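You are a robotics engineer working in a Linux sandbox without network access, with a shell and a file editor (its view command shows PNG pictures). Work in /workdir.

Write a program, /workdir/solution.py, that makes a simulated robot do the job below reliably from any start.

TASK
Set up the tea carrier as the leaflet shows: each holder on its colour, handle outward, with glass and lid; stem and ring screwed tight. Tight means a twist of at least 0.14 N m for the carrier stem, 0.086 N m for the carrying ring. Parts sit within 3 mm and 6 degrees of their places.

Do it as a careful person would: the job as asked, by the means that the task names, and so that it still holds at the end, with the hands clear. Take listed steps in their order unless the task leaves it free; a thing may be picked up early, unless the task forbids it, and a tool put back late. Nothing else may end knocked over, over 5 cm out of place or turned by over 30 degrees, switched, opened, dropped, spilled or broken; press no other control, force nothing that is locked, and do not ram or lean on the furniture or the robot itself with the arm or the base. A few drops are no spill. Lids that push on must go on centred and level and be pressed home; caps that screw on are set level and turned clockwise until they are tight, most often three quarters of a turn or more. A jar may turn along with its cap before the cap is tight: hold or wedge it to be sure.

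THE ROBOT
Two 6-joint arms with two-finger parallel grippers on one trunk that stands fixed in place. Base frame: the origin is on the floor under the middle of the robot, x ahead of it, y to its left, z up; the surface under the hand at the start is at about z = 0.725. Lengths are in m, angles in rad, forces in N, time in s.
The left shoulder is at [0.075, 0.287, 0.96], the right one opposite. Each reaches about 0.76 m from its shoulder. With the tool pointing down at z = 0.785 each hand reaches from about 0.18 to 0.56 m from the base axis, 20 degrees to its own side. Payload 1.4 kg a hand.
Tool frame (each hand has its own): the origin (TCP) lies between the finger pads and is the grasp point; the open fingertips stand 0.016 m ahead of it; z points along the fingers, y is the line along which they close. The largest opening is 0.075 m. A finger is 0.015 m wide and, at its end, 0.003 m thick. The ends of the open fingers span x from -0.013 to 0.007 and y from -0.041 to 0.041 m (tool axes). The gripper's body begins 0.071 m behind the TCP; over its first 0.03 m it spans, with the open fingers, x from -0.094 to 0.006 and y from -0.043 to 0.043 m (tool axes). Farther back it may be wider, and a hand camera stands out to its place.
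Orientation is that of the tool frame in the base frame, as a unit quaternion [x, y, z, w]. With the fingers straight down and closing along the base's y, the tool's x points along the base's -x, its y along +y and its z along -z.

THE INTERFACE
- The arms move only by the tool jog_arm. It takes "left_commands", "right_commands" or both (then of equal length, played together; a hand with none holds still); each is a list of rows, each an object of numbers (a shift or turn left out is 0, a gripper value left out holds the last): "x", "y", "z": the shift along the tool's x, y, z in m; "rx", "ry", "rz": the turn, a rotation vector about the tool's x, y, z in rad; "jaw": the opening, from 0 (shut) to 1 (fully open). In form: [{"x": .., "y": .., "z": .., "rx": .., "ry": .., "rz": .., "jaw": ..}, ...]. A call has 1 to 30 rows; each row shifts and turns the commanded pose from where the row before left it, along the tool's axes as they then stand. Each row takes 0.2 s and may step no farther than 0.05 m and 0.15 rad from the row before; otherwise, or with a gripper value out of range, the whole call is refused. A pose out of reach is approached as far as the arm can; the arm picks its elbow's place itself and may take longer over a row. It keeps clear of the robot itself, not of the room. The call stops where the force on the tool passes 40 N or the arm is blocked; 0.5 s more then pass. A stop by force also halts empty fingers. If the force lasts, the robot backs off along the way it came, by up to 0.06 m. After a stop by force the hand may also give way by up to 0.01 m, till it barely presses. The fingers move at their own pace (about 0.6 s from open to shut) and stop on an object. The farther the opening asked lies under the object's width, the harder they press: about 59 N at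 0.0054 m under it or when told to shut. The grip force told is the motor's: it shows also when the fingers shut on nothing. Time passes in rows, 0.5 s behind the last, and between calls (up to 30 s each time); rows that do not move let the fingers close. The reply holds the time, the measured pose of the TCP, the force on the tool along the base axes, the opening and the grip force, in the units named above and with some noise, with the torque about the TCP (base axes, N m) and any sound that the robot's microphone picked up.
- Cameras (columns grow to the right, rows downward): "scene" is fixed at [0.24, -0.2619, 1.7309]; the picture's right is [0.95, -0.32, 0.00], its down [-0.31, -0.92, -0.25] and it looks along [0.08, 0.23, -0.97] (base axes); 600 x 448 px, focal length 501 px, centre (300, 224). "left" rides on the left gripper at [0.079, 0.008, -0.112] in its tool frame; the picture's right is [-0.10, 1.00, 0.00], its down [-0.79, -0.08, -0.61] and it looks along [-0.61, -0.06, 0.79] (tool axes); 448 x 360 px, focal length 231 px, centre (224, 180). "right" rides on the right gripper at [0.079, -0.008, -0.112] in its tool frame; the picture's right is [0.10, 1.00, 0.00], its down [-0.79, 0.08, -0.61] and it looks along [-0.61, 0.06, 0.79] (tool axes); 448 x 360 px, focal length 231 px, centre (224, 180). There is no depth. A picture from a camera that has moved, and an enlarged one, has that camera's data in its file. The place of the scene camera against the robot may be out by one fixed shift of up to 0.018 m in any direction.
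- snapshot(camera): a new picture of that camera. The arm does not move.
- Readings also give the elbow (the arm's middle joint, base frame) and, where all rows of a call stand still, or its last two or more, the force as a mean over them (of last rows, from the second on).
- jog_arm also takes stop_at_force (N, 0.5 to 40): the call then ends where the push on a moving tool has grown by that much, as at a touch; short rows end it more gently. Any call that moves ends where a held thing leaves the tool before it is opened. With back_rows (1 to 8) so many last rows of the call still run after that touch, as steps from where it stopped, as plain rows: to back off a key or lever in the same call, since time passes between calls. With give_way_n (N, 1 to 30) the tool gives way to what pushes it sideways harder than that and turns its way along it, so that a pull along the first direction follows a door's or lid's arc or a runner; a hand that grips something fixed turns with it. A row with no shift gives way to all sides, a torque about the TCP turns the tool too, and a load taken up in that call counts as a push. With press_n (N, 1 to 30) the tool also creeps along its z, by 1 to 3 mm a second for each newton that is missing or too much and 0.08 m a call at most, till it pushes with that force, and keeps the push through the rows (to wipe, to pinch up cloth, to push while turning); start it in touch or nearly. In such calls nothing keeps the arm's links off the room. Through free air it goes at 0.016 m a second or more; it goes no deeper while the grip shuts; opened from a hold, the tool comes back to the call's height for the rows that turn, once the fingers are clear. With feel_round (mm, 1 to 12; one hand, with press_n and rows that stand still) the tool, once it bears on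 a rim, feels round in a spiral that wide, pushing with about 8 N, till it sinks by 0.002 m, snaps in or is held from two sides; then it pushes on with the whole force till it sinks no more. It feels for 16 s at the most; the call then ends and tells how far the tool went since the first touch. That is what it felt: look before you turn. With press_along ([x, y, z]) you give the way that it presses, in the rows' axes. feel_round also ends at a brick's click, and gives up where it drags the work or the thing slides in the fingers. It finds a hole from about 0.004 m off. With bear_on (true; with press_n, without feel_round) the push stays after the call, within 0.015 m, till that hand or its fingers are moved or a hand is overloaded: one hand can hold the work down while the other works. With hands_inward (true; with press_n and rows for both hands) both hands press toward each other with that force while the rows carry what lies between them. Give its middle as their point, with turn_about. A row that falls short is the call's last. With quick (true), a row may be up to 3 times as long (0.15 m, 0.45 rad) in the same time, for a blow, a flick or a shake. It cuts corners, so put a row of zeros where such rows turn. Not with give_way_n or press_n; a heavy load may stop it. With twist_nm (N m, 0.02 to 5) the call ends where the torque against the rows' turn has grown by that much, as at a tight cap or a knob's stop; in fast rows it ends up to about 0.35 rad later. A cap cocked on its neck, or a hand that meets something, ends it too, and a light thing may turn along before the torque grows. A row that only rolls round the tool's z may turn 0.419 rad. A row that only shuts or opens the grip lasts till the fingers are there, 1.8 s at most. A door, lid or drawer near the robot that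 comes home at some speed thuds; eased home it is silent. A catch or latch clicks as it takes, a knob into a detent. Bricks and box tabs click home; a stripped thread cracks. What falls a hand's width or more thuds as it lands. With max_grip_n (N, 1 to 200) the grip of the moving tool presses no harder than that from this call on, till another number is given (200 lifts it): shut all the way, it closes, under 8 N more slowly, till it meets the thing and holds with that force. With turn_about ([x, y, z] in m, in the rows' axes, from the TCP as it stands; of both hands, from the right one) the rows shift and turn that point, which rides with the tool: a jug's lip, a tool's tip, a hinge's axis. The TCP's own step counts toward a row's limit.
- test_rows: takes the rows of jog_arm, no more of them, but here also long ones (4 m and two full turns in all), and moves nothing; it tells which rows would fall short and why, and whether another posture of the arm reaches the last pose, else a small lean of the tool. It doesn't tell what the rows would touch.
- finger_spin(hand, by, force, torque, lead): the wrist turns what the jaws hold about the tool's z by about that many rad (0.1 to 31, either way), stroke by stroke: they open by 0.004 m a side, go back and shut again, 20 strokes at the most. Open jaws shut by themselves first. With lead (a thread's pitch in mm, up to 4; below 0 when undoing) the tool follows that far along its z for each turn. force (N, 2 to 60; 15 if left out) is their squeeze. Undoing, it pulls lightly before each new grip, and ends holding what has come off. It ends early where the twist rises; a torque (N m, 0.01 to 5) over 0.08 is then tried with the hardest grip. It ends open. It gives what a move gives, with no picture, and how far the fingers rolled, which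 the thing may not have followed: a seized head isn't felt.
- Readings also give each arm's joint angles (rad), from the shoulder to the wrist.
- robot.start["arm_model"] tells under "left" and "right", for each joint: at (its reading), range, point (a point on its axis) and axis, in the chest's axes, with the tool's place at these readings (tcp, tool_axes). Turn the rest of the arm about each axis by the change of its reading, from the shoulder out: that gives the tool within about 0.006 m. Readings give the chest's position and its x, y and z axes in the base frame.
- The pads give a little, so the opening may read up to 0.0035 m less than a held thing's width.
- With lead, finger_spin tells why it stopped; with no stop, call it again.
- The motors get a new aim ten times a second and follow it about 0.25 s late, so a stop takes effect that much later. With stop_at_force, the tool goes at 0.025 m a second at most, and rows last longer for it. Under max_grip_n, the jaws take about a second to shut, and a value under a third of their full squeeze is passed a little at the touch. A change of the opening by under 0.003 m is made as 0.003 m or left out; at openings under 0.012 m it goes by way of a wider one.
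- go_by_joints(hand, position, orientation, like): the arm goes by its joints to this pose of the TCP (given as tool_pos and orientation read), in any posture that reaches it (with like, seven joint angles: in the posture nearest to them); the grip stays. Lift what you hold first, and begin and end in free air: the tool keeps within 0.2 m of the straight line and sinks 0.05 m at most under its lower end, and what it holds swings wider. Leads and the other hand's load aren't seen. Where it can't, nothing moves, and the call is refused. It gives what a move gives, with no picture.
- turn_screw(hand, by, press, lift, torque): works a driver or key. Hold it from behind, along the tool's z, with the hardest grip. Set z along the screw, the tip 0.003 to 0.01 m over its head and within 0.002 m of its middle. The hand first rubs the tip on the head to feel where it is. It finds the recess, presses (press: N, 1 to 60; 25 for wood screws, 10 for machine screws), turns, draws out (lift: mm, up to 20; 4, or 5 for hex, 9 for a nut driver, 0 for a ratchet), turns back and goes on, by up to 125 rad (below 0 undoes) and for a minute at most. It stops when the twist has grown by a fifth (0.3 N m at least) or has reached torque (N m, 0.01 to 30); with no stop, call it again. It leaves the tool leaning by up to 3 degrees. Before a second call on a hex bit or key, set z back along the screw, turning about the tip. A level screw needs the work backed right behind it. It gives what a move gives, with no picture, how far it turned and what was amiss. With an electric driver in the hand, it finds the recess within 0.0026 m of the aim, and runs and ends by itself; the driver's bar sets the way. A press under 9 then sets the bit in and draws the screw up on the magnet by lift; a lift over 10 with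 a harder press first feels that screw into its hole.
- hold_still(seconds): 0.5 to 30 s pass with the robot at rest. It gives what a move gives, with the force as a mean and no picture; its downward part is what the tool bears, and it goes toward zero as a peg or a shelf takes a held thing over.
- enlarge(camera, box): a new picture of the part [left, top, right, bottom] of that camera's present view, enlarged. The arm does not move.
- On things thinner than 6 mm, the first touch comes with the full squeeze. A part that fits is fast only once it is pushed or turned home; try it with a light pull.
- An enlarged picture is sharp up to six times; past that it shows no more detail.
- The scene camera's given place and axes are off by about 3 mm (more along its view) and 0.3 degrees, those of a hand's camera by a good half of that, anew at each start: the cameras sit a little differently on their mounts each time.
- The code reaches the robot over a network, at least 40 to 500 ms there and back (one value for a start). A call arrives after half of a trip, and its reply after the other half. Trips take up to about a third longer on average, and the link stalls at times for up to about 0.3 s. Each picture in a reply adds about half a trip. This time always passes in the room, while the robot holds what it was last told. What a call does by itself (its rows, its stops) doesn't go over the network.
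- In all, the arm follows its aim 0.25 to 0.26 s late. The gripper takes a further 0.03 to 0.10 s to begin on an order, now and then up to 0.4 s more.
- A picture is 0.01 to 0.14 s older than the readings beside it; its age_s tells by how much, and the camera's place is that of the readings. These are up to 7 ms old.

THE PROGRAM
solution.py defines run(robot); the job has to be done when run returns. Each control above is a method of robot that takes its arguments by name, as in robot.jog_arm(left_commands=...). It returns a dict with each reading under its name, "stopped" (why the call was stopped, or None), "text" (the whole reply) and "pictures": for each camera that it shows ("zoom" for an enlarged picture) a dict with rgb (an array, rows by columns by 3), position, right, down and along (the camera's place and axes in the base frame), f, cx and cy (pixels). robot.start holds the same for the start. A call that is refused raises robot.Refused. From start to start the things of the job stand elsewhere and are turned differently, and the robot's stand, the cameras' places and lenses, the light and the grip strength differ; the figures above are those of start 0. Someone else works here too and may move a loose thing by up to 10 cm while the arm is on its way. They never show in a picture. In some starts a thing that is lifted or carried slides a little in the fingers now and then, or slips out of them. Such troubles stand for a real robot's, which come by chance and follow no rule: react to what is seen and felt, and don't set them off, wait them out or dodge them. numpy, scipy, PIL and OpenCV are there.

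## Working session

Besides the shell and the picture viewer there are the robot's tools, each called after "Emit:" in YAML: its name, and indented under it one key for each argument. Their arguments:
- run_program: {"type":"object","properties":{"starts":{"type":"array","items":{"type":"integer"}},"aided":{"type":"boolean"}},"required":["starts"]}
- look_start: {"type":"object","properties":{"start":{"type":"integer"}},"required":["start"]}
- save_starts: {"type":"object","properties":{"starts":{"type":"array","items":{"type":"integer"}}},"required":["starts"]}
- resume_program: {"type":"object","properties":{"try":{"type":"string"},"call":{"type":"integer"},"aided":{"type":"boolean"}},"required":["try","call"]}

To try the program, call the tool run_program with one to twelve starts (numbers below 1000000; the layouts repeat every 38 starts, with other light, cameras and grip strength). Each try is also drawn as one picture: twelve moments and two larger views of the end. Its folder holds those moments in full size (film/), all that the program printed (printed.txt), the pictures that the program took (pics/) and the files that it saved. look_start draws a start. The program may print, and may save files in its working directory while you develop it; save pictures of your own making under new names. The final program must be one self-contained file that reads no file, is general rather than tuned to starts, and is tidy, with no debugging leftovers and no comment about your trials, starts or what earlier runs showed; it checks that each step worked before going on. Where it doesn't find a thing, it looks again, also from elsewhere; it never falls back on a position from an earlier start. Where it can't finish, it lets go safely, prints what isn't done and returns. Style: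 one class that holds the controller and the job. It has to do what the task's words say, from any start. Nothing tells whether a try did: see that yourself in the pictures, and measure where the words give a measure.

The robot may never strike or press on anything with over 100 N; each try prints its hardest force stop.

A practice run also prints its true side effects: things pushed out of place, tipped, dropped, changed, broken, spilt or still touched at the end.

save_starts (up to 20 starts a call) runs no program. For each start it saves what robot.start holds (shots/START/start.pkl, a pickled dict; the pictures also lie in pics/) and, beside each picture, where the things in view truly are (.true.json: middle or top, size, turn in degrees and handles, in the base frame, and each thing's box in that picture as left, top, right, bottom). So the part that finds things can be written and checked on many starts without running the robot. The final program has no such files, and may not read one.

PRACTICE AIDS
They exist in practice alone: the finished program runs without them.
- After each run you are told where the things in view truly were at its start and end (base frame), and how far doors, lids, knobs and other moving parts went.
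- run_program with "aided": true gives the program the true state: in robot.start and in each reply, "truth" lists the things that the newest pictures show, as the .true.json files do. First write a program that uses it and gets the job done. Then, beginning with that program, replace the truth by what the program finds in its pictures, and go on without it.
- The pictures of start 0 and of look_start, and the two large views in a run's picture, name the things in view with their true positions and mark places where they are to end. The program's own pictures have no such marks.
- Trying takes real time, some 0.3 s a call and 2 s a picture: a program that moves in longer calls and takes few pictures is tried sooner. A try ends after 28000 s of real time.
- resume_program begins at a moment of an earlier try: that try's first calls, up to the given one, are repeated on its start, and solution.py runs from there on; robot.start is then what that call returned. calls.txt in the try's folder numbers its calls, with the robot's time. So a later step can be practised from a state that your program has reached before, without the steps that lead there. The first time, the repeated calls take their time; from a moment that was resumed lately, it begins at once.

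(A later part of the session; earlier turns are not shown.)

```bash
cd /workdir; ls; wc -l src/*.py; cat src/h_handling.py
```

```text
__pycache__
clean.py
dev
pics
runs
shots
solution.py
src
start0
tea.py
  137 src/a_geometry.py
  127 src/b_shapes.py
  226 src/c_pictures.py
  121 src/d_room.py
  254 src/e_filter.py
  190 src/f_moving.py
  160 src/g_survey.py
  356 src/h_handling.py
  149 src/i_job.py
    3 src/z_end.py
 1723 total
    # ------------------------------------------------------------ planning grasps

    def grasp_costs(self, arm, part, tools, opening, top):
        """How awkward each tool pose is, from there up by top; inf where the arm can't reach or has no room."""
        joints = self.true_joints(arm, shift(np.outer([0, top / 2, top], UP))[:, None, None] @ tools)
        slack = self.slack(arm, joints).min(0)
        gap = np.zeros(slack.shape)
        if (slack > 0).any():
            gaps = self.clearance(arm, joints[:, slack > 0].reshape(-1, 6), opening, self.obstacles(part))
            gap[slack > 0] = gaps.reshape(3, -1).min(0)
        stretch = -0.53 - joints[..., 2].min(0)
        strains = np.maximum([(0.015 - gap) / 0.005, (0.2 - slack) / 0.1, stretch / 0.3], 0)
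        return np.where(gap > 3 * MM, (strains ** 2).sum(0) + joints[0, ..., 4] ** 2 + 0.2 * joints[0, ..., 5] ** 2, np.inf)

    def pick_costs(self, arm, part, pose):
        """How awkward each grasp of a part at this pose is. The fingers must close about level."""
        grip = part.grip
        tools = pose @ grip.poses
        slope = abs(tools[..., 2, 1])
        return self.grasp_costs(arm, part, tools, grip.wide, RISE) + np.where(slope < 0.3, grip.costs + (slope / 0.12) ** 2, np.inf)

    def seat_costs(self, arm, part):
        """How awkward each grasp is at the part's seat: by its turn there, by yaw and by tilt."""
        grip = part.grip
        tools = self.pose(self.tray) @ part.seat @ spin(2, YAWS)[:, None] @ grip.poses[0]
        costs = self.grasp_costs(arm, part, tools, grip.loose, max(grip.depth + 0.02, RISE))
        if part.kind in THREADS:
            costs = costs[CLOCKWISE[:10]].mean(0)
        costs = costs[TURNED]
        if part.kind == "holder":
            costs[1:] = np.inf
        if grip is LYING_RING:
            costs[:, 1:] = np.inf
        return costs

    def free_spots(self, part):
        """The roomiest places on the table for a part, between those where things have stood."""
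        grid = level_grid((0.23, -0.44), (0.66, 0.45), 0.01, 0)
        room = np.minimum(*(distance_to(self.obstacles(part), grid + height * UP) for height in (0.01, 0.04)))
        room[Delaunay(self.footings).find_simplex(grid[..., :2]) < 0] = 0
        cells = [cell[::-1] for cell in peaks(room, 30, 4)]
        return shift([grid[cell] for cell in cells if room[cell] >= min(0.042, room.max())])

    def moves(self, part, relayed):
        """Ways to move a part on: straight to its seat, or else to free spots from which a grasp leads there."""
        grip, pose, moves = part.grip, self.pose(part), []
        picks = [self.pick_costs(arm, part, pose) for arm in self.arms]
        seats = [self.seat_costs(arm, part) for arm in self.arms]
        for spot in self.free_spots(part) if relayed else [None]:
            places, goals = seats, part.seat @ spin(2, YAWS)
            if relayed:
                goals = spot @ spin(2, YAWS) @ grip.rest
                places = [self.grasp_costs(arm, part, goals[0] @ grip.poses, grip.wide, RISE)[TURNED] for arm in self.arms]
                onward = np.min([(place + grip.costs + seat.min(0)).min((1, 2)) for place, seat in zip(places, seats)], 0)
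                unchanged = norm((goals - pose) * [0.1, 0.1, 0.1, 1], axis=(1, 2)) < 0.04
                places = [place + (4 + onward + 99 * unchanged)[:, None, None] for place in places]
            for arm, pick, place in zip(self.arms, picks, places):
                total = pick + place
                turn, yaw, tilt = np.unravel_index(total.argmin(), total.shape)
                moves.append(Item(cost=total.min(), part=part, arm=arm, grasp=grip.poses[yaw, tilt], goal=goals[turn],
                                  sort="relay" if relayed else "seat"))
        return moves

    def toppled(self, part):
        return (self.pose(part) @ inv(part.grip.rest))[2, 2] < 0.7

    def turnings(self, part):
        """Ways to lay a toppled part down anew, turned so that a grasp can right it."""
        grip, pose, moves = part.grip, self.pose(part), []
        corners, level = moved(pose, surface_points(SOLIDS[part.kind])), abs((pose @ grip.poses)[..., 2, 1]) < 0.09
        picks = [self.pick_costs(arm, part, pose)[level] for arm in self.arms]
        unfit = 99 * (abs(TILTS[np.nonzero(level)[1]]) > 56 * DEGREE)
        for spot in self.free_spots(part)[:12] if level.any() else ():
            ways = spot @ spin(2, YAWS) @ shift(-np.r_[corners[:, :2].mean(0), corners[:, 2].min()])
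            places = [self.grasp_costs(arm, part, (ways @ pose)[:, None] @ grip.poses[level], grip.wide, RISE) for arm in self.arms]
            onward = (np.min(places, 0) + unfit).min(1) + 99 * (distance_to(self.obstacles(part), moved(ways, corners)).min(1) < 0.012)
            for arm, pick, place in zip(self.arms, picks, places):
                total = 12 + pick + place + onward[:, None]
                turn, grasp = np.unravel_index(total.argmin(), total.shape)
                moves.append(Item(cost=total.min(), part=part, arm=arm, grasp=grip.poses[level][grasp], goal=ways[turn] @ pose, sort="relay"))
        return moves

    def drags(self, part):
        """Ways to drag a part a little toward the tray, where it may be grasped."""
        pose, others, moves = self.pose(part), self.obstacles(part), []
        corners = moved(pose, surface_points(SOLIDS[part.kind]))
        middle = moved(pose @ inv(part.grip.rest), np.zeros(3))
        tools = shift(np.r_[middle[:2], TABLE + DRAGS[part.kind][0] * MM]) @ DRAG_TOOLS
        balls = gripper_balls(0.0)[gripper_balls(0.0)[:, 2] < -5 * MM]
        own = [Item(pose=pose @ solid.pose, half=solid.half) for solid in SOLIDS[part.kind]]
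        tools = tools[(distance_to(own, moved(tools, balls[:, :3])) - balls[:, 3]).min(1) > 0][None]
        for arm in self.arms:
            start = self.grasp_costs(arm, part, tools, 0.0, RISE)[0] + (np.arccos(-tools[0, :, 2, 2]) / 0.4) ** 2
            best = tools[:, np.argsort(start)[:40]]
            for angle in np.linspace(-1.5, 1.5, 7) if start.min() < np.inf else ():
                way = 0.055 * heading(bearing(self.pose(self.tray)[:3, 3] - middle) + angle)
                if distance_to(others, corners + np.linspace(way / 5, way, 5)[:, None]).min() > 4 * MM:
                    total = np.sort(start)[:40] + self.grasp_costs(arm, part, shift(way) @ best, 0.0, RISE)[0]
                    onward = min(30, *(self.pick_costs(hand, part, shift(way) @ pose).min() for hand in self.arms))
                    moves.append(Item(cost=12 + total.min() / 3 + onward + abs(angle), part=part, arm=arm,
                                      grasp=inv(pose) @ best[0, total.argmin()], goal=shift(way) @ pose, sort="drag"))
        return moves

    def plan(self, parts):
        """The easiest move for any of the parts."""
        moves = [move for part in parts for move in self.moves(part, False)]
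        for part in parts:
            if min(move.cost for move in moves) > (25 if part is self.stem else 9) and not self.on_thread(part):
                moves += self.moves(part, True)
        for part in parts:
            if min(move.cost for move in moves) > 25 and part.parent is None:
                moves += self.turnings(part) if self.toppled(part) else self.drags(part) if part.kind in DRAGS else []
        return min(moves, key=lambda move: move.cost)

    # ------------------------------------------------------------ picking and placing

    def settle(self, arm, frame, goal, near):
        """Brings the tool or its load down to a pose in free air.

        The joints stick and slip in small moves, so each correction is a hop that makes all of them slide."""
        ends = self.true_joints(arm, shift([0 * UP, 0.016 * UP]) @ goal @ self.pose(arm, frame))
        hop = ends[1] - ends[0]
        more = np.copysign(np.maximum(LEAST_SLIDE - abs(hop), 0), hop)
        shares = np.array([0.5, 1, 0.83, 0.67, 0.5, 0.33, 0.17, 0])
        for count in range(9):
            now = self.pose(frame)
            aim = nudged(now, change_between(now, goal) * (1 if count < 2 else 0.6))
            path = self.true_joints(arm, aim @ self.pose(arm, frame)) + np.outer(shares, hop) + np.outer(np.maximum(2 * shares - 1, 0), more)
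            self.move(arm, path[int(now[2, 3] - goal[2, 3] > 0.008):])
            miss = change_between(self.pose(frame), goal)
            self.say("  miss", miss * [1e3, 1e3, 1e3, 57, 57, 57]) #DEV
            if norm(miss[:2]) < near + 0.08 * MM * count and abs(miss[2]) < 2 * MM and norm(miss[3:]) < 1.2 * DEGREE:
                return
        if norm(miss[:3]) > 4 * MM:
            raise RuntimeError("the %s hand does not get to its place" % arm.name)

    def sink(self, arm, frame, goal, height=0.0):
        """Lowers the tool or its load toward that height over a pose. Returns the height that it got to."""
        self.move(arm, self.line(arm, shift(height * UP) @ goal @ self.pose(arm, frame), 4 * MM))
        self.say("  sink", height, change_between(goal, self.pose(frame)) * [1e3, 1e3, 1e3, 57, 57, 57], self.reply[arm.name + "_wrist_force"]) #DEV
        return (self.pose(frame) - goal)[2, 3]

    def view_of(self, arm, *things, more=()):
        """A view that shows the things, and more points, as large as can be."""
        points = np.vstack([moved(self.pose(thing), surface_points(SOLIDS[thing.kind])) for thing in things] + list(more))
        pixels = project(Item(pose=self.pose(arm.camera), f=arm.lens.f, centre=arm.lens.centre), points)
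        zoom = min((arm.lens.size / (np.ptp(pixels, axis=0) + 24)).min(), 4)
        return self.picture(arm, (pixels.min(0) + pixels.max(0)) / 2, zoom)

    def watch(self, arm, part):
        """Looks at a part that stands on its own."""
        view = self.view_of(arm, part)
        part.found = self.follow(view, [part], part, spreads(6, 0, 0, 10), 3)
        if not part.found:
            raise RuntimeError("the %s is not where it was" % part.name)
        self.fit_turn(view, part, 180)

    def watch_neighbours(self, arm):
        """Checks that the loose parts in plain view near the hand still stand where they were."""
        view = self.picture(arm)
        for part in self.parts:
            pose = self.pose(part)
            if part.found and part.parent is None and part is not self.stem and norm((pose - self.pose(arm))[:2, 3]) < 0.2:
                plain = sample(view.free, project(view, moved(pose, surface_points(SOLIDS[part.kind])))).mean() > 0.9
                if plain and len(self.trace(view, part).points) > 80 and self.evidence([view], part, [pose]).merit < 0.22:
                    part.found = False
                    raise RuntimeError("the %s is not where it was" % part.name)

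    def watch_load(self, arm, view):
        """Checks how the load sits in the fingers. If it does not show there, it is sought farther along them."""
        if not any(self.follow(view, [arm.held], arm.grip, np.r_[slid, 0, slid, 0.02, turned, 0.05], guesses, 0.2)
                   for slid, turned, guesses in ((0.006, 0.15, 24), (0.012, 0.25, 30))):
            raise RuntimeError("the %s does not show in the hand" % arm.held.name)
        self.fit_turn(view, arm.held, 20)

    def watch_tray(self, view):
        if not self.follow(view, self.on_tray(), self.tray, spreads(5, 0, 0, 3), 0):
            self.loosen(self.tray, spreads(40, 0, 0, 20))
            raise RuntimeError("the tray is not where it was")

    def grasp(self, arm, part, force=25):
        """Shuts the fingers on a part, which from then on rides on the hand."""
        grip, standing = part.grip, self.pose(part)
        self.jog(arm, [], 0.0, max_grip_n=force)
        self.say("  opening", arm.opening, self.reply[arm.name + "_grip_force"]) #DEV
        if not -4.5 * MM < arm.opening - grip.width < 3 * MM:
            part.found = False
            self.jog(arm, [], grip.wide)
            raise RuntimeError("the fingers missed the %s" % part.name)
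        between = inv(self.pose(arm)) @ standing @ shift(grip.height * UP)
        axis = between[:3, grip.axis]
        between = nudged(between, np.r_[0, -between[1, 3], 0, np.cross(axis, unit(axis * [1, 0, 1]))])
        self.reset(arm.grip, arm, between, np.r_[2 * MM, 0.2 * MM, 2 * MM, 0.012, 0.05, 0.012])
        self.covariance[arm.grip.slot, arm.grip.slot][3:, 3:] += np.outer(axis, axis) * (3 * DEGREE) ** 2
        self.reset(part, arm.grip, shift(-grip.height * UP), np.zeros(6))
        self.suggest(part, None, standing, spreads(3, 0.3, 2, 10))
        arm.held = part

    def release(self, arm, parent):
        """Eases off and opens the fingers. The part from then on rides on the parent."""
        part = arm.held
        self.reset(part, parent, self.pose(part, parent), spreads(1, 1, 1.5, 2))
        self.rise(arm, 0.7 * part.grip.press)
        arm.held = None
        self.jog(arm, [], part.grip.loose)

    def approach(self, arm, part, grasp, opening):
        """Takes the hand over a pose on a part and looks. Returns whether the part is as it was planned for."""
        planned = self.pose(part) @ grasp
        self.travel(arm, self.true_joints(arm, shift(RISE * UP) @ planned), opening)
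        self.watch(arm, part)
        self.watch_neighbours(arm)
        change = change_between(planned, self.pose(part) @ grasp)
        return norm(change[:3]) < 8 * MM and norm(change[3:]) < 7 * DEGREE

    def drag(self, arm, part, grasp, goal):
        """Drags a part over the table with the shut fingers."""
        press = DRAGS[part.kind][1] * MM
        self.settle(arm, arm, shift(0.018 * UP) @ self.pose(part) @ grasp, 2 * MM)
        self.sink(arm, arm, self.pose(part) @ grasp, -press)
        part.found = False
        self.picture(arm) #DEV
        start = self.pose(part) @ grasp
        tools = shift(np.outer(np.linspace(0, 1, 14), (goal @ grasp - start)[:3, 3]) - press * UP) @ start
        self.move(arm, self.true_joints(arm, tools))
        self.say("  dragged", change_between(goal @ grasp, self.pose(arm)) * [1e3, 1e3, 1e3, 57, 57, 57], self.reply[arm.name + "_wrist_force"]); self.picture(arm) #DEV
        self.rise(arm, RISE)
        self.reset(part, None, goal, np.zeros(6))

    def take(self, arm, part, grasp):
        """Takes hold of a part that is just under the hand."""
        hover = part.grip.hover + 0.012 * self.toppled(part)
        self.settle(arm, arm, shift(hover * UP) @ self.pose(part) @ grasp, 1.2 * MM)
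        self.watch(arm, part)
        self.move(arm, self.line(arm, self.pose(part) @ grasp, 4 * MM))
        self.say("  at", change_between(self.pose(part) @ grasp, self.pose(arm)) * [1e3, 1e3, 1e3, 57, 57, 57]) #DEV
        self.grasp(arm, part)

    def lift(self, arm):
        """Lifts the load and checks that it has come along."""
        self.rise_clear(arm, LOW, arm.opening)
        self.watch_load(arm, self.view_of(arm, arm.held))

    def bring(self, arm, part, seat):
        """Takes the held part to just over the way into its seat, a pose on the tray."""
        depth, below = part.grip.depth, 0.04 if part is self.ring else 0.015
        self.travel(arm, self.true_joints(arm, self.pose(self.tray) @ shift((depth + 0.02) * UP) @ seat @ self.pose(arm, part)))
        for height, near in ((7 * MM, 9 * MM), (3 * MM, 0.5 * MM)):
            around = moved(self.pose(self.tray) @ seat, 0.04 * heading(YAWS) + (depth - below) * UP)
            view = self.view_of(arm, part, more=[around])
            self.watch_load(arm, view)
            self.watch_tray(view)
            self.settle(arm, part, self.pose(self.tray) @ shift((depth + height) * UP) @ seat, near)

    def insert(self, arm, part, seat):
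        """Sets the held part on its seat. If it catches on the way, it is lifted and aimed anew."""
        grip = part.grip
        for _ in range(4):
            self.bring(arm, part, seat)
            goal = self.pose(self.tray) @ seat
            if grip.depth < 0.012 or self.sink(arm, part, goal, grip.depth - 9 * MM) < grip.depth - 3 * MM:
                if self.sink(arm, part, goal, -grip.press) < grip.proud:
                    if part.kind in THREADS: #DEV
                        view = self.view_of(arm, part, more=[moved(goal, 0.04 * heading(YAWS) - 0.01 * UP)]); self.watch_load(arm, view); self.watch_tray(view); self.say("SEATED", brief(inv(seat) @ self.pose(part, self.tray))) #DEV
                    return
            self.rise(arm, grip.depth + 0.02 - (self.pose(part) - goal)[2, 3])
        raise RuntimeError("the %s does not go into its place" % part.name)

    def set_down(self, arm, part, goal):
        """Sets the held part down at a pose on the table."""
        self.travel(arm, self.true_joints(arm, shift(0.025 * UP) @ goal @ self.pose(arm, part)))
        self.sink(arm, part, goal, 8 * MM)
        self.sink(arm, part, goal, -part.grip.press)
        self.release(arm, None)
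        self.reset(part, None, shift((self.pose(part) - goal)[:3, 3] * [1, 1, 0]) @ goal, spreads(2, 0.3, 0.3, 4))
        self.rise(arm, RISE)
        self.watch(arm, part)

    # ------------------------------------------------------------ screwing

    def stroke(self, arm, part, running):
        """Turns the gripped part clockwise in steps, as far as the arm can. Returns whether it got tight.

        The list running gathers the twists that were read so far."""
        tray, obstacles, turned, twist = self.pose(self.tray), self.obstacles(part), 0, 0
        while turned < 175:
            step = 20 if twist < 0.08 else 10
            path = self.true_joints(arm, tray @ spin(2, np.linspace(0, -step, 4)[1:] * DEGREE) @ self.pose(arm, self.tray))
            if self.slack(arm, path).min() < 0 or self.clearance(arm, path, arm.opening, obstacles).min() < 3 * MM:
                break
            if self.jog(arm, path):
                self.say("STOP", self.reply["stopped"]) #DEV
                self.jog(arm, [], 0.0)
                break
            self.say("  twist", self.reply[arm.name + "_moment"], self.reply[arm.name + "_wrist_force"], round(arm.opening * 1e3, 1), self.pose(arm, self.tray)[:3, 3] * 1e3) #DEV
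            idle = np.median(running)
            running.append(self.twist(arm, 1))
            turned, twist = turned + step, running[-1] - idle
            if twist > 0.7 * THREADS[part.kind].twist:
                twist = self.twist(arm, 4) - idle
                if twist > THREADS[part.kind].twist:
                    print("The %s is tight at %.2f N m" % (part.name, twist))
                    return True
        return False

    def twist(self, arm, count):
        """The mean of several readings of the torque that resists a clockwise turn."""
        readings = [self.reply[arm.name + "_moment"][2]]
        while len(readings) < count:
            self.jog(arm, [])
            readings.append(self.reply[arm.name + "_moment"][2])
        if count > 1: self.say("READINGS", readings) #DEV
        return np.mean(readings)

    def reach_back(self, arm, part):
        """Swings the open hand round the part to the grasp that allows the longest stroke."""
        grip, pose = THREADS[part.kind].grip, self.pose(part)
        costs = self.grasp_costs(arm, part, pose @ grip.poses, grip.wide, RISE)
        total = np.minimum(np.maximum.accumulate(costs[CLOCKWISE]), 9).mean(0) + costs + grip.costs
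        if total.min() == np.inf:
            raise RuntimeError("the %s hand has no room to turn the %s" % (arm.name, part.name))
        ends = np.array([self.pose(arm, part), grip.poses.reshape(-1, 4, 4)[total.argmin()]])
        outward = bearing(moved(inv(pose), np.array(SHOULDERS[arm.name]))) + np.pi
        yaws = outward + wrap(bearing(ends[:, :3, 1]) - np.pi / 2 - outward)
        start, end = spin(2, -yaws) @ ends
        change = np.r_[change_between(start, end), yaws[1] - yaws[0]]
        shares = np.linspace(0, 1, int(norm(change[3:]) / 0.13) + 3)[1:]
        tools = [pose @ spin(2, yaws[0] + share * change[6]) @ nudged(start, share * change[:6]) for share in shares]
        self.move(arm, self.true_joints(arm, np.array(tools)))
        self.say("  back", np.degrees(yaws - outward), np.degrees(np.arccos(-end[2, 2])), change_between(tools[-1], self.pose(arm)) * [1e3, 1e3, 1e3, 57, 57, 57]) #DEV

    def on_thread(self, part):
        """Whether a part that screws on is at its place, where it may have caught and must not be lifted."""
        return part.kind in THREADS and norm((self.pose(part, self.tray) - part.seat)[:3, 3] * [1, 1, 0.4]) < 4 * MM

    def screw(self, arm, part):
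        """Screws the held part, which sits on its thread, tight. Ends with the hand open."""
        self.reset(part, self.tray, self.pose(part, self.tray), np.zeros(6))
        arm.held, part.grip, running = None, GRIPS[part.kind], [0.0, self.twist(arm, 1)]
        for count in range(40):
            tight = self.stroke(arm, part, running)
            yaw = bearing(self.pose(arm, self.tray)[:3, 1]) + np.pi / 2 * (arm.opening < 0.012)
            self.jog(arm, [], part.grip.wide)
            self.reset(part, self.tray, shift(self.pose(part, self.tray)[2, 3] * UP) @ spin(2, yaw), spreads(0.3, 1, 1, 8))
            self.watch_tray(self.view_of(arm, part))
            self.say("STROKE", count, part.name, round(part.support, 2), brief(self.pose(part, self.tray)), brief(self.pose(self.tray))) #DEV
            if tight:
                return
            self.reach_back(arm, part)
            self.jog(arm, [], 0.0, max_grip_n=60)
            if arm.opening < 2 * MM:
                part.found = False
                raise RuntimeError("the %s is off its thread" % part.name)
            self.rise(arm, -2 * MM)
        raise RuntimeError("the %s does not get tight" % part.name)
```

```bash
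cd /workdir; cat src/i_job.py; cat src/g_survey.py
```

```text
    # ------------------------------------------------------------ the steps of the leaflet

    def judge(self, part):
        """Marks a part as done if it shows on its seat. After a few tries the whole tolerance is granted."""
        pose = inv(part.seat) @ self.pose(part, self.tray)
        turn = change_between(np.eye(4), pose if part.kind == "holder" else aligned(pose[:3, 2]))[3:]
        misfit = max(norm(pose[:3, 3]) / (3 * MM), norm(turn) / (6 * DEGREE))
        part.found = part.support > 0
        part.done = part.found and misfit < (1 if part.kind in THREADS else np.interp(part.tries, (2, 5), (0.6, 1)))
        self.say("JUDGED", part.name, part.done, round(part.support, 2), brief(pose), round(misfit, 2)) #DEV

    def carry_out(self, move):
        """Makes a planned move, unless a close look at the part calls for a new plan."""
        arm, part = move.arm, move.part
        self.say("PLAN", part.name, arm.name, move.cost, move.sort, np.degrees(np.arccos(-(self.pose(part) @ move.grasp)[2, 2]))) #DEV
        if move.cost == np.inf:
            part.found = False
            raise RuntimeError("no hand can bring the %s to its place" % part.name)
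        if not self.approach(arm, part, move.grasp, 0.0 if move.sort == "drag" else part.grip.wide):
            return
        if move.sort == "drag":
            return self.drag(arm, part, move.grasp, move.goal)
        threaded = self.on_thread(part)
        self.take(arm, part, move.grasp)
        if not threaded:
            self.lift(arm)
            if move.sort == "relay":
                return self.set_down(arm, part, move.goal)
            self.insert(arm, part, shift(THREADS[part.kind].start * UP) @ move.goal if part.kind in THREADS else move.goal)
        part.tries += 1
        if part.kind in THREADS:
            self.screw(arm, part)
        else:
            self.release(arm, self.tray)
            part.pose[2, 3] = part.seat[2, 3]
        self.rise(arm, RISE)
        view = self.view_of(arm, part)
        self.watch_tray(view)
        self.fit_turn(view, part, 30)
        self.judge(part)

    def inspect(self, kind):
        """Looks at the tray from several sides: judges the parts of a kind anew, and checks that the others are there."""
        placed = [part for part in self.parts if part.done]
        fresh = [part for part in placed if part.kind == kind]
        supports, exposures = np.zeros((2, len(placed)))
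        for part in fresh:
            self.loosen(part, spreads(1, 1, 1, 1))
        for view in self.views_round(moved(self.pose(self.tray), SEAT_HEIGHTS[kind] * MM * UP), 3):
            self.watch_tray(view)
            supports = np.maximum(supports, [part.support for part in placed])
            exposures += [len(self.trace(view, part).points) for part in placed]
            for part in fresh:
                self.fit_turn(view, part, 30)
        for part, part.support, exposure in zip(placed, supports, exposures):
            if part.kind == kind:
                self.judge(part)
            elif exposure > 250 and not part.support:
                self.say("MISSING", part.name, exposure) #DEV
                part.found = part.done = False

    def still_holds(self, arm):
        """Whether the load is still between the fingers, and shows there."""
        self.jog(arm, [], 0.0)
        try:
            self.watch_load(arm, self.picture(arm))
        except RuntimeError:
            return False
        return arm.opening > 2 * MM

    def let_go(self):
        """Sets down what a hand still holds, opens it and takes it up."""
        for arm in self.arms:
            part = arm.held
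            if part and self.still_holds(arm):
                self.lift(arm)
                goals = (self.free_spots(part)[:, None] @ spin(2, YAWS) @ part.grip.rest).reshape(1, -1, 4, 4)
                costs = self.grasp_costs(arm, part, goals @ self.pose(arm, part), part.grip.loose, RISE)
                self.set_down(arm, part, goals[0, np.argmin(costs + 10 * norm((goals - self.pose(part))[..., :2, 3], axis=-1))])
            elif part:
                self.reset(part, None, self.pose(part), np.zeros(6))
                arm.held, part.found = None, False
            if not arm.parked:
                if arm.opening > 2 * MM and self.reply[arm.name + "_grip_force"] > 5:
                    self.jog(arm, [], arm.opening + 0.025)
                if self.clearance(arm, self.true_joints(arm)[None], arm.opening, self.obstacles()) < 0.03:
                    self.jog(arm, self.line(arm, shift(RISE * UP) @ self.pose(arm)))

    def next_parts(self, parts):
        """Those of the parts that come next: of the earliest step, and first any that lie astray on the tray."""
        todo = [part for part in parts if part.kind == parts[0].kind]
        return [part for part in todo if norm(self.pose(part, self.tray)[:2, 3]) < 0.12] or todo

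    def complete(self, kind):
        """Does one step of the leaflet and inspects it. After a mishap it lets go, looks anew and goes on."""
        step = [k for k, part in enumerate(self.parts) if part.kind == kind]
        parts, troubled = self.parts[:step[-1] + 1], False
        for _ in range(4 * len(step) + 12):
            try:
                if troubled:
                    self.let_go()
                    self.find_tray(self.arms[0])
                    self.inspect(kind)
                    troubled = False
                for part in self.parts:
                    if not part.found:
                        self.find(part)
                todo = [part for part in parts if not part.done]
                if todo:
                    self.carry_out(self.plan(self.next_parts(todo)))
                else:
                    self.inspect(kind)
                    if all(part.done for part in parts):
                        return
            except (RuntimeError, self.robot.Refused) as mishap:
                print("Mishap:", mishap)
                self.say("MISHAP", mishap) #DEV
                troubled = True
        raise LookupError("the step with the %s could not be finished" % kind)

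    def get_bearings(self):
        if self.tray.found: return #DEV
        for arm in self.arms:
            self.find_tray(arm)
            self.calibrate(arm)
        self.survey()

    def work(self):
        self.get_bearings()
        for kind in SEAT_HEIGHTS:
            self.checkpoint(kind) #DEV
            if all(part.done for part in self.parts if part.kind == kind): continue #DEV
            self.complete(kind)

    def withdraw(self):
        self.let_go()
        for arm in self.arms:
            self.park(arm)

    def run(self):
        for phase in (self.work, self.withdraw):
            try:
                phase()
            except (RuntimeError, LookupError, self.robot.Refused) as mishap:
                print("Stopped:", mishap)
                self.say("STOPPED", traceback.format_exc()) #DEV
        print("Not done:", ", ".join(part.name for part in self.parts if not part.done) or "nothing")


    # ------------------------------------------------------------ finding things

    def overview(self, arm, point):
        """A view from high above of the table round the point."""
        options = self.vantages(arm, point, (0.33, 0.38, 0.43, 0.5), lowest=0.22)
        cost = options.slant + 0.3 * abs(options.joints[:, 5]) + 3 * options.distance + 99 * (options.tools[:, 0, 3] > 0.5)
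        if not len(cost) or cost.min() > 99:
            return None
        self.travel(arm, options.joints[cost.argmin()])
        whole = Item(pose=self.pose(arm.camera), f=arm.lens.f, centre=arm.lens.centre)
        return self.picture(arm, project(whole, point), 2)

    def views_round(self, point, count):
        """Yields views of a point from sides as different as can be, by the arm that is nearer."""
        arm = min(self.arms, key=lambda arm: norm(point - SHOULDERS[arm.name]))
        options, sights = self.vantages(arm, point, (0.33, 0.38, 0.44), lowest=0.2), [-UP]
        for _ in range(min(count, len(options.joints))):
            apart = norm(options.sight[:, None] - sights, axis=2).min(1)
            best = np.argmax(apart - 1.5 * np.maximum(options.slant - 0.45, 0) - options.distance)
            sights.append(options.sight[best])
            self.travel(arm, options.joints[best])
            yield self.look_at(arm, point, 0.25)

    def on_tray(self):
        return [thing for thing in self.known() if thing is self.tray or thing.parent is self.tray]

    def find_tray(self, arm):
        """Finds the tray by its red, green and blue sockets or near where it was, and corrects the estimate on it."""
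        for x, y in [self.pose(self.tray)[:2, 3], (0.28, 0), (0.52, 0), (0.4, -0.2), (0.4, 0.2), (0.25, -0.2), (0.25, 0.2)]:
            view = self.overview(arm, np.array([x, y, TABLE]))
            pose, saved = view and tray_by_colour(view), (self.state.copy(), self.covariance.copy())
            if pose is not None:
                if not self.tray.found:
                    self.reset(self.tray, None, pose, spreads(30, 0.2, 0.1, 10))
                self.suggest(self.tray, arm.camera, pose, spreads(4, 20, 10, 4))
            elif not (view and self.tray.found and any(part.done for part in self.parts)):
                continue
            if self.follow(view, [self.tray], self.tray, np.zeros(6), 12, 0):
                self.tray.found = True
                return
            self.state, self.covariance = saved
        raise RuntimeError("the tray was not found")

    def calibrate(self, arm):
        """Looks at the tray from postures as different as can be."""
        visited, good = [self.true_joints(arm)], 0
        while good < 7:
            if len(visited) > 14:
                raise RuntimeError("the %s camera does not show the tray" % arm.name)
            middle = self.pose(self.tray)[:3, 3]
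            options = self.vantages(arm, middle, (0.3, 0.34, 0.4), lowest=0.21)
            apart = norm((options.joints[:, None] - visited) * [2, 1, 1, 1, 2, 0.6], axis=2).min(1)
            apart -= 2 * np.maximum(apart - 0.4 - 0.4 * good, 0) + 9 * (options.tools[:, 0, 3] > 0.5) + 9 * (options.slant > 0.8)
            visited.append(options.joints[apart.argmax()])
            self.travel(arm, visited[-1])
            good += self.follow(self.look_at(arm, middle, 0.25), [self.tray], self.tray, np.zeros(6), 12, 0)

    def survey(self):
        """Looks over the whole table for the leaflet and the parts."""
        views, low, high = [], np.array([0.1, -0.6]), np.array([0.86, 0.6])
        for arm in self.arms:
            for k, y in enumerate(np.sign(SHOULDERS[arm.name][1]) * np.array([0.085, 0.285, 0.485])):
                views += [self.overview(arm, np.array([x, y, TABLE])) for x in (0.22, 0.39, 0.56, 0.73)[::(-1) ** k]]
        views = [view for view in views if view]
        foot = leaflet_foot(from_above(views, low, high, 0)[0], low, self.pose(self.tray)[:3, 3])
        if foot is not None:
            self.leaflet.pose, self.leaflet.found = foot, True
        self.recognise(views, self.parts, low, high, 0.3)
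        for part in self.parts:
            part.found = part.merit > 0.5
        self.footings = [self.pose(thing)[:2, 3] for thing in self.known() if thing is not self.leaflet]

    def evidence(self, views, part, poses):
        """The one of several poses close together at which the views show the part best, and how well they do."""
        total, count = np.zeros(len(poses)), np.full(len(poses), 30)
        corners = moved(poses[0], surface_points(SOLIDS[part.kind]))
        for view in views:
            if sample(view.free, project(view, corners)).mean() > 0.25:
                screens, scale = self.screens(view, part, poses[0]), view.f / norm(poses[0][:3, 3] - view.pose[:3, 3])
                for k, pose in enumerate(poses):
                    edges = edges_in_view(view, part.kind, pose, screens)
                    if len(edges.points) >= 15:
                        total[k] += len(edges.points) * best_offset(view, *pixels_of(view, edges, pose), MM * scale)[1]
                        count[k] += len(edges.points)
        best = np.argmax(total - 0.3 * count)
        return Item(pose=poses[best], merit=total[best] / count[best])

    def register(self, part, pose, spread):
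        """Notes a part as found at a pose in the room."""
        part.found, part.grip = True, LYING_RING if part is self.ring and pose[2, 2] < 0.7 else GRIPS[part.kind]
        self.reset(part, None, pose, spread)

    def recognise(self, views, parts, low, high, least):
        """Looks in the views for parts as they stand on the table between two corners. Their merit tells how they fit."""
        levels = {}
        for part in sorted(parts, key=lambda part: list(LOOKS).index(part.kind)):
            look, part.merit = LOOKS[part.kind], 0.0
            levels = {z: levels.get(z) or from_above(views, low, high, z * MM) for z in {z for _, z in look.circles}}
            coat = cv2.filter2D(painted(levels[look.coat[1]][0], part.paint), -1, circle_kernel(look.coat[0])[0])
            score = sum(circle_score(levels[z][1], r) for r, z in look.circles) / len(look.circles) * np.minimum(0.2 + 1.3 * coat, 1)
            others = self.obstacles(self.block if part is self.stem else part)
            taken = distance_to(others, level_grid(low, high, 4 * MM, 5 * MM)) < 0.012
            score[cv2.resize(taken.astype(np.uint8), None, fx=4, fy=4)[:score.shape[0], :score.shape[1]] > 0] = 0
            for cell in peaks(score, 4, 12):
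                if score[cell[::-1]] > max(0.15, 0.7 * score.max()):
                    fit = self.evidence(views, part, shift(np.r_[low + MM * np.array(cell), TABLE]) @ ATTITUDES.get(part.kind, TURNS[:1]))
                    merit = (2 * fit.merit + score[cell[::-1]]) / 3
                    self.say(part.name, cell, score[cell[::-1]], merit) #DEV
                    if merit > max(part.merit, least):
                        part.merit = merit
                        self.register(part, fit.pose, spreads(3, 0.3, 0.3, 4) + spreads(0, 2, 3, 0) * (part.kind in THREADS))
            if part is self.stem and part.found:
                self.block.pose, self.block.found = shift(np.r_[moved(part.pose, 0.035 * UP)[:2], TABLE]), True

    def unexplained(self, view, part):
        """The view without the leaflet's print and the edges of other things, and with a map of the part's paint."""
        edges = view.edges.copy()
        for thing in self.known():
            trace = thing is not part and thing.kind in SHAPES and self.trace(view, thing)
            if trace and len(trace.points) >= 15:
                pixels, normals = pixels_of(view, trace, self.pose(thing))
                pixels, along = pixels + best_offset(view, pixels, normals, 2)[0], 3.5 * normals[:, ::-1] * [-1, 1]
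                cv2.polylines(edges, np.round(np.stack([pixels - along, pixels + along], 1)).astype(np.int32), False, (0, 0), 2)
        if self.leaflet.found:
            sheet = moved(self.pose(self.leaflet) @ LEAFLET_SLOPE, np.array(list(product((0.01, 0.15), (-0.2, 0.2), [0]))))
            cv2.fillConvexPoly(edges, cv2.convexHull(project(view, sheet).astype(np.int32)), (0, 0))
        paint = cv2.dilate(cv2.blur(painted(view.tone, part.paint), (5, 5)), np.ones((15, 15)))
        return Item(**{**vars(view), "edges": edges, "paint": np.maximum(paint, 0.4 * (part.paint == "clear"))})

    def seek(self, point):
        """Looks closely round a point on the table for the parts that were there or are missing, however they lie."""
        point = np.r_[point[:2], TABLE]
        views = list(self.views_round(point + 0.02 * UP, 4))
        near = [part for part in self.parts if part.found and not part.done and norm(self.pose(part)[:2, 3] - point[:2]) < 0.09]
        parts = [part for part in near if self.evidence(views, part, [self.pose(part)]).merit < 0.62]
        parts += [part for part in self.parts if not part.found]
        for part in parts:
            part.found = False
        self.recognise(views, parts, point[:2] - 0.15, point[:2] + 0.15, 0.42)
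        for part in parts:
            if part.merit < 0.56:
                bare = [self.unexplained(view, part) for view in views]
                for pose in fallen_poses(bare, part.kind, point, self.obstacles(part)) + [self.pose(self.tray) @ part.seat]:
                    fit = self.evidence(bare, part, pose @ TURNS[:None if part.kind == "holder" else 1])
                    self.say("FALLEN", part.name, brief(fit.pose), round(fit.merit, 2), round(part.merit, 2)) #DEV
                    if fit.merit > max(part.merit + 0.08, LEAST_FALLEN[part.kind]):
                        part.merit = fit.merit - 0.08
                        self.register(part, fit.pose, spreads(3, 3, 5, 5))
            self.say("SOUGHT", part.name, part.found, round(part.merit, 2), brief(self.pose(part))) #DEV

    def find(self, part):
        """Seeks a part where it last was, and then all over the table."""
        last = self.pose(part)[:2, 3]
        spots = sorted(product((0.25, 0.42, 0.59, 0.75), np.linspace(-0.45, 0.45, 6)), key=lambda spot: norm(spot - last))
        for spot in [last] + spots:
            self.seek(spot)
            if part.found:
                return
        raise LookupError("the %s was not found" % part.name)
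```

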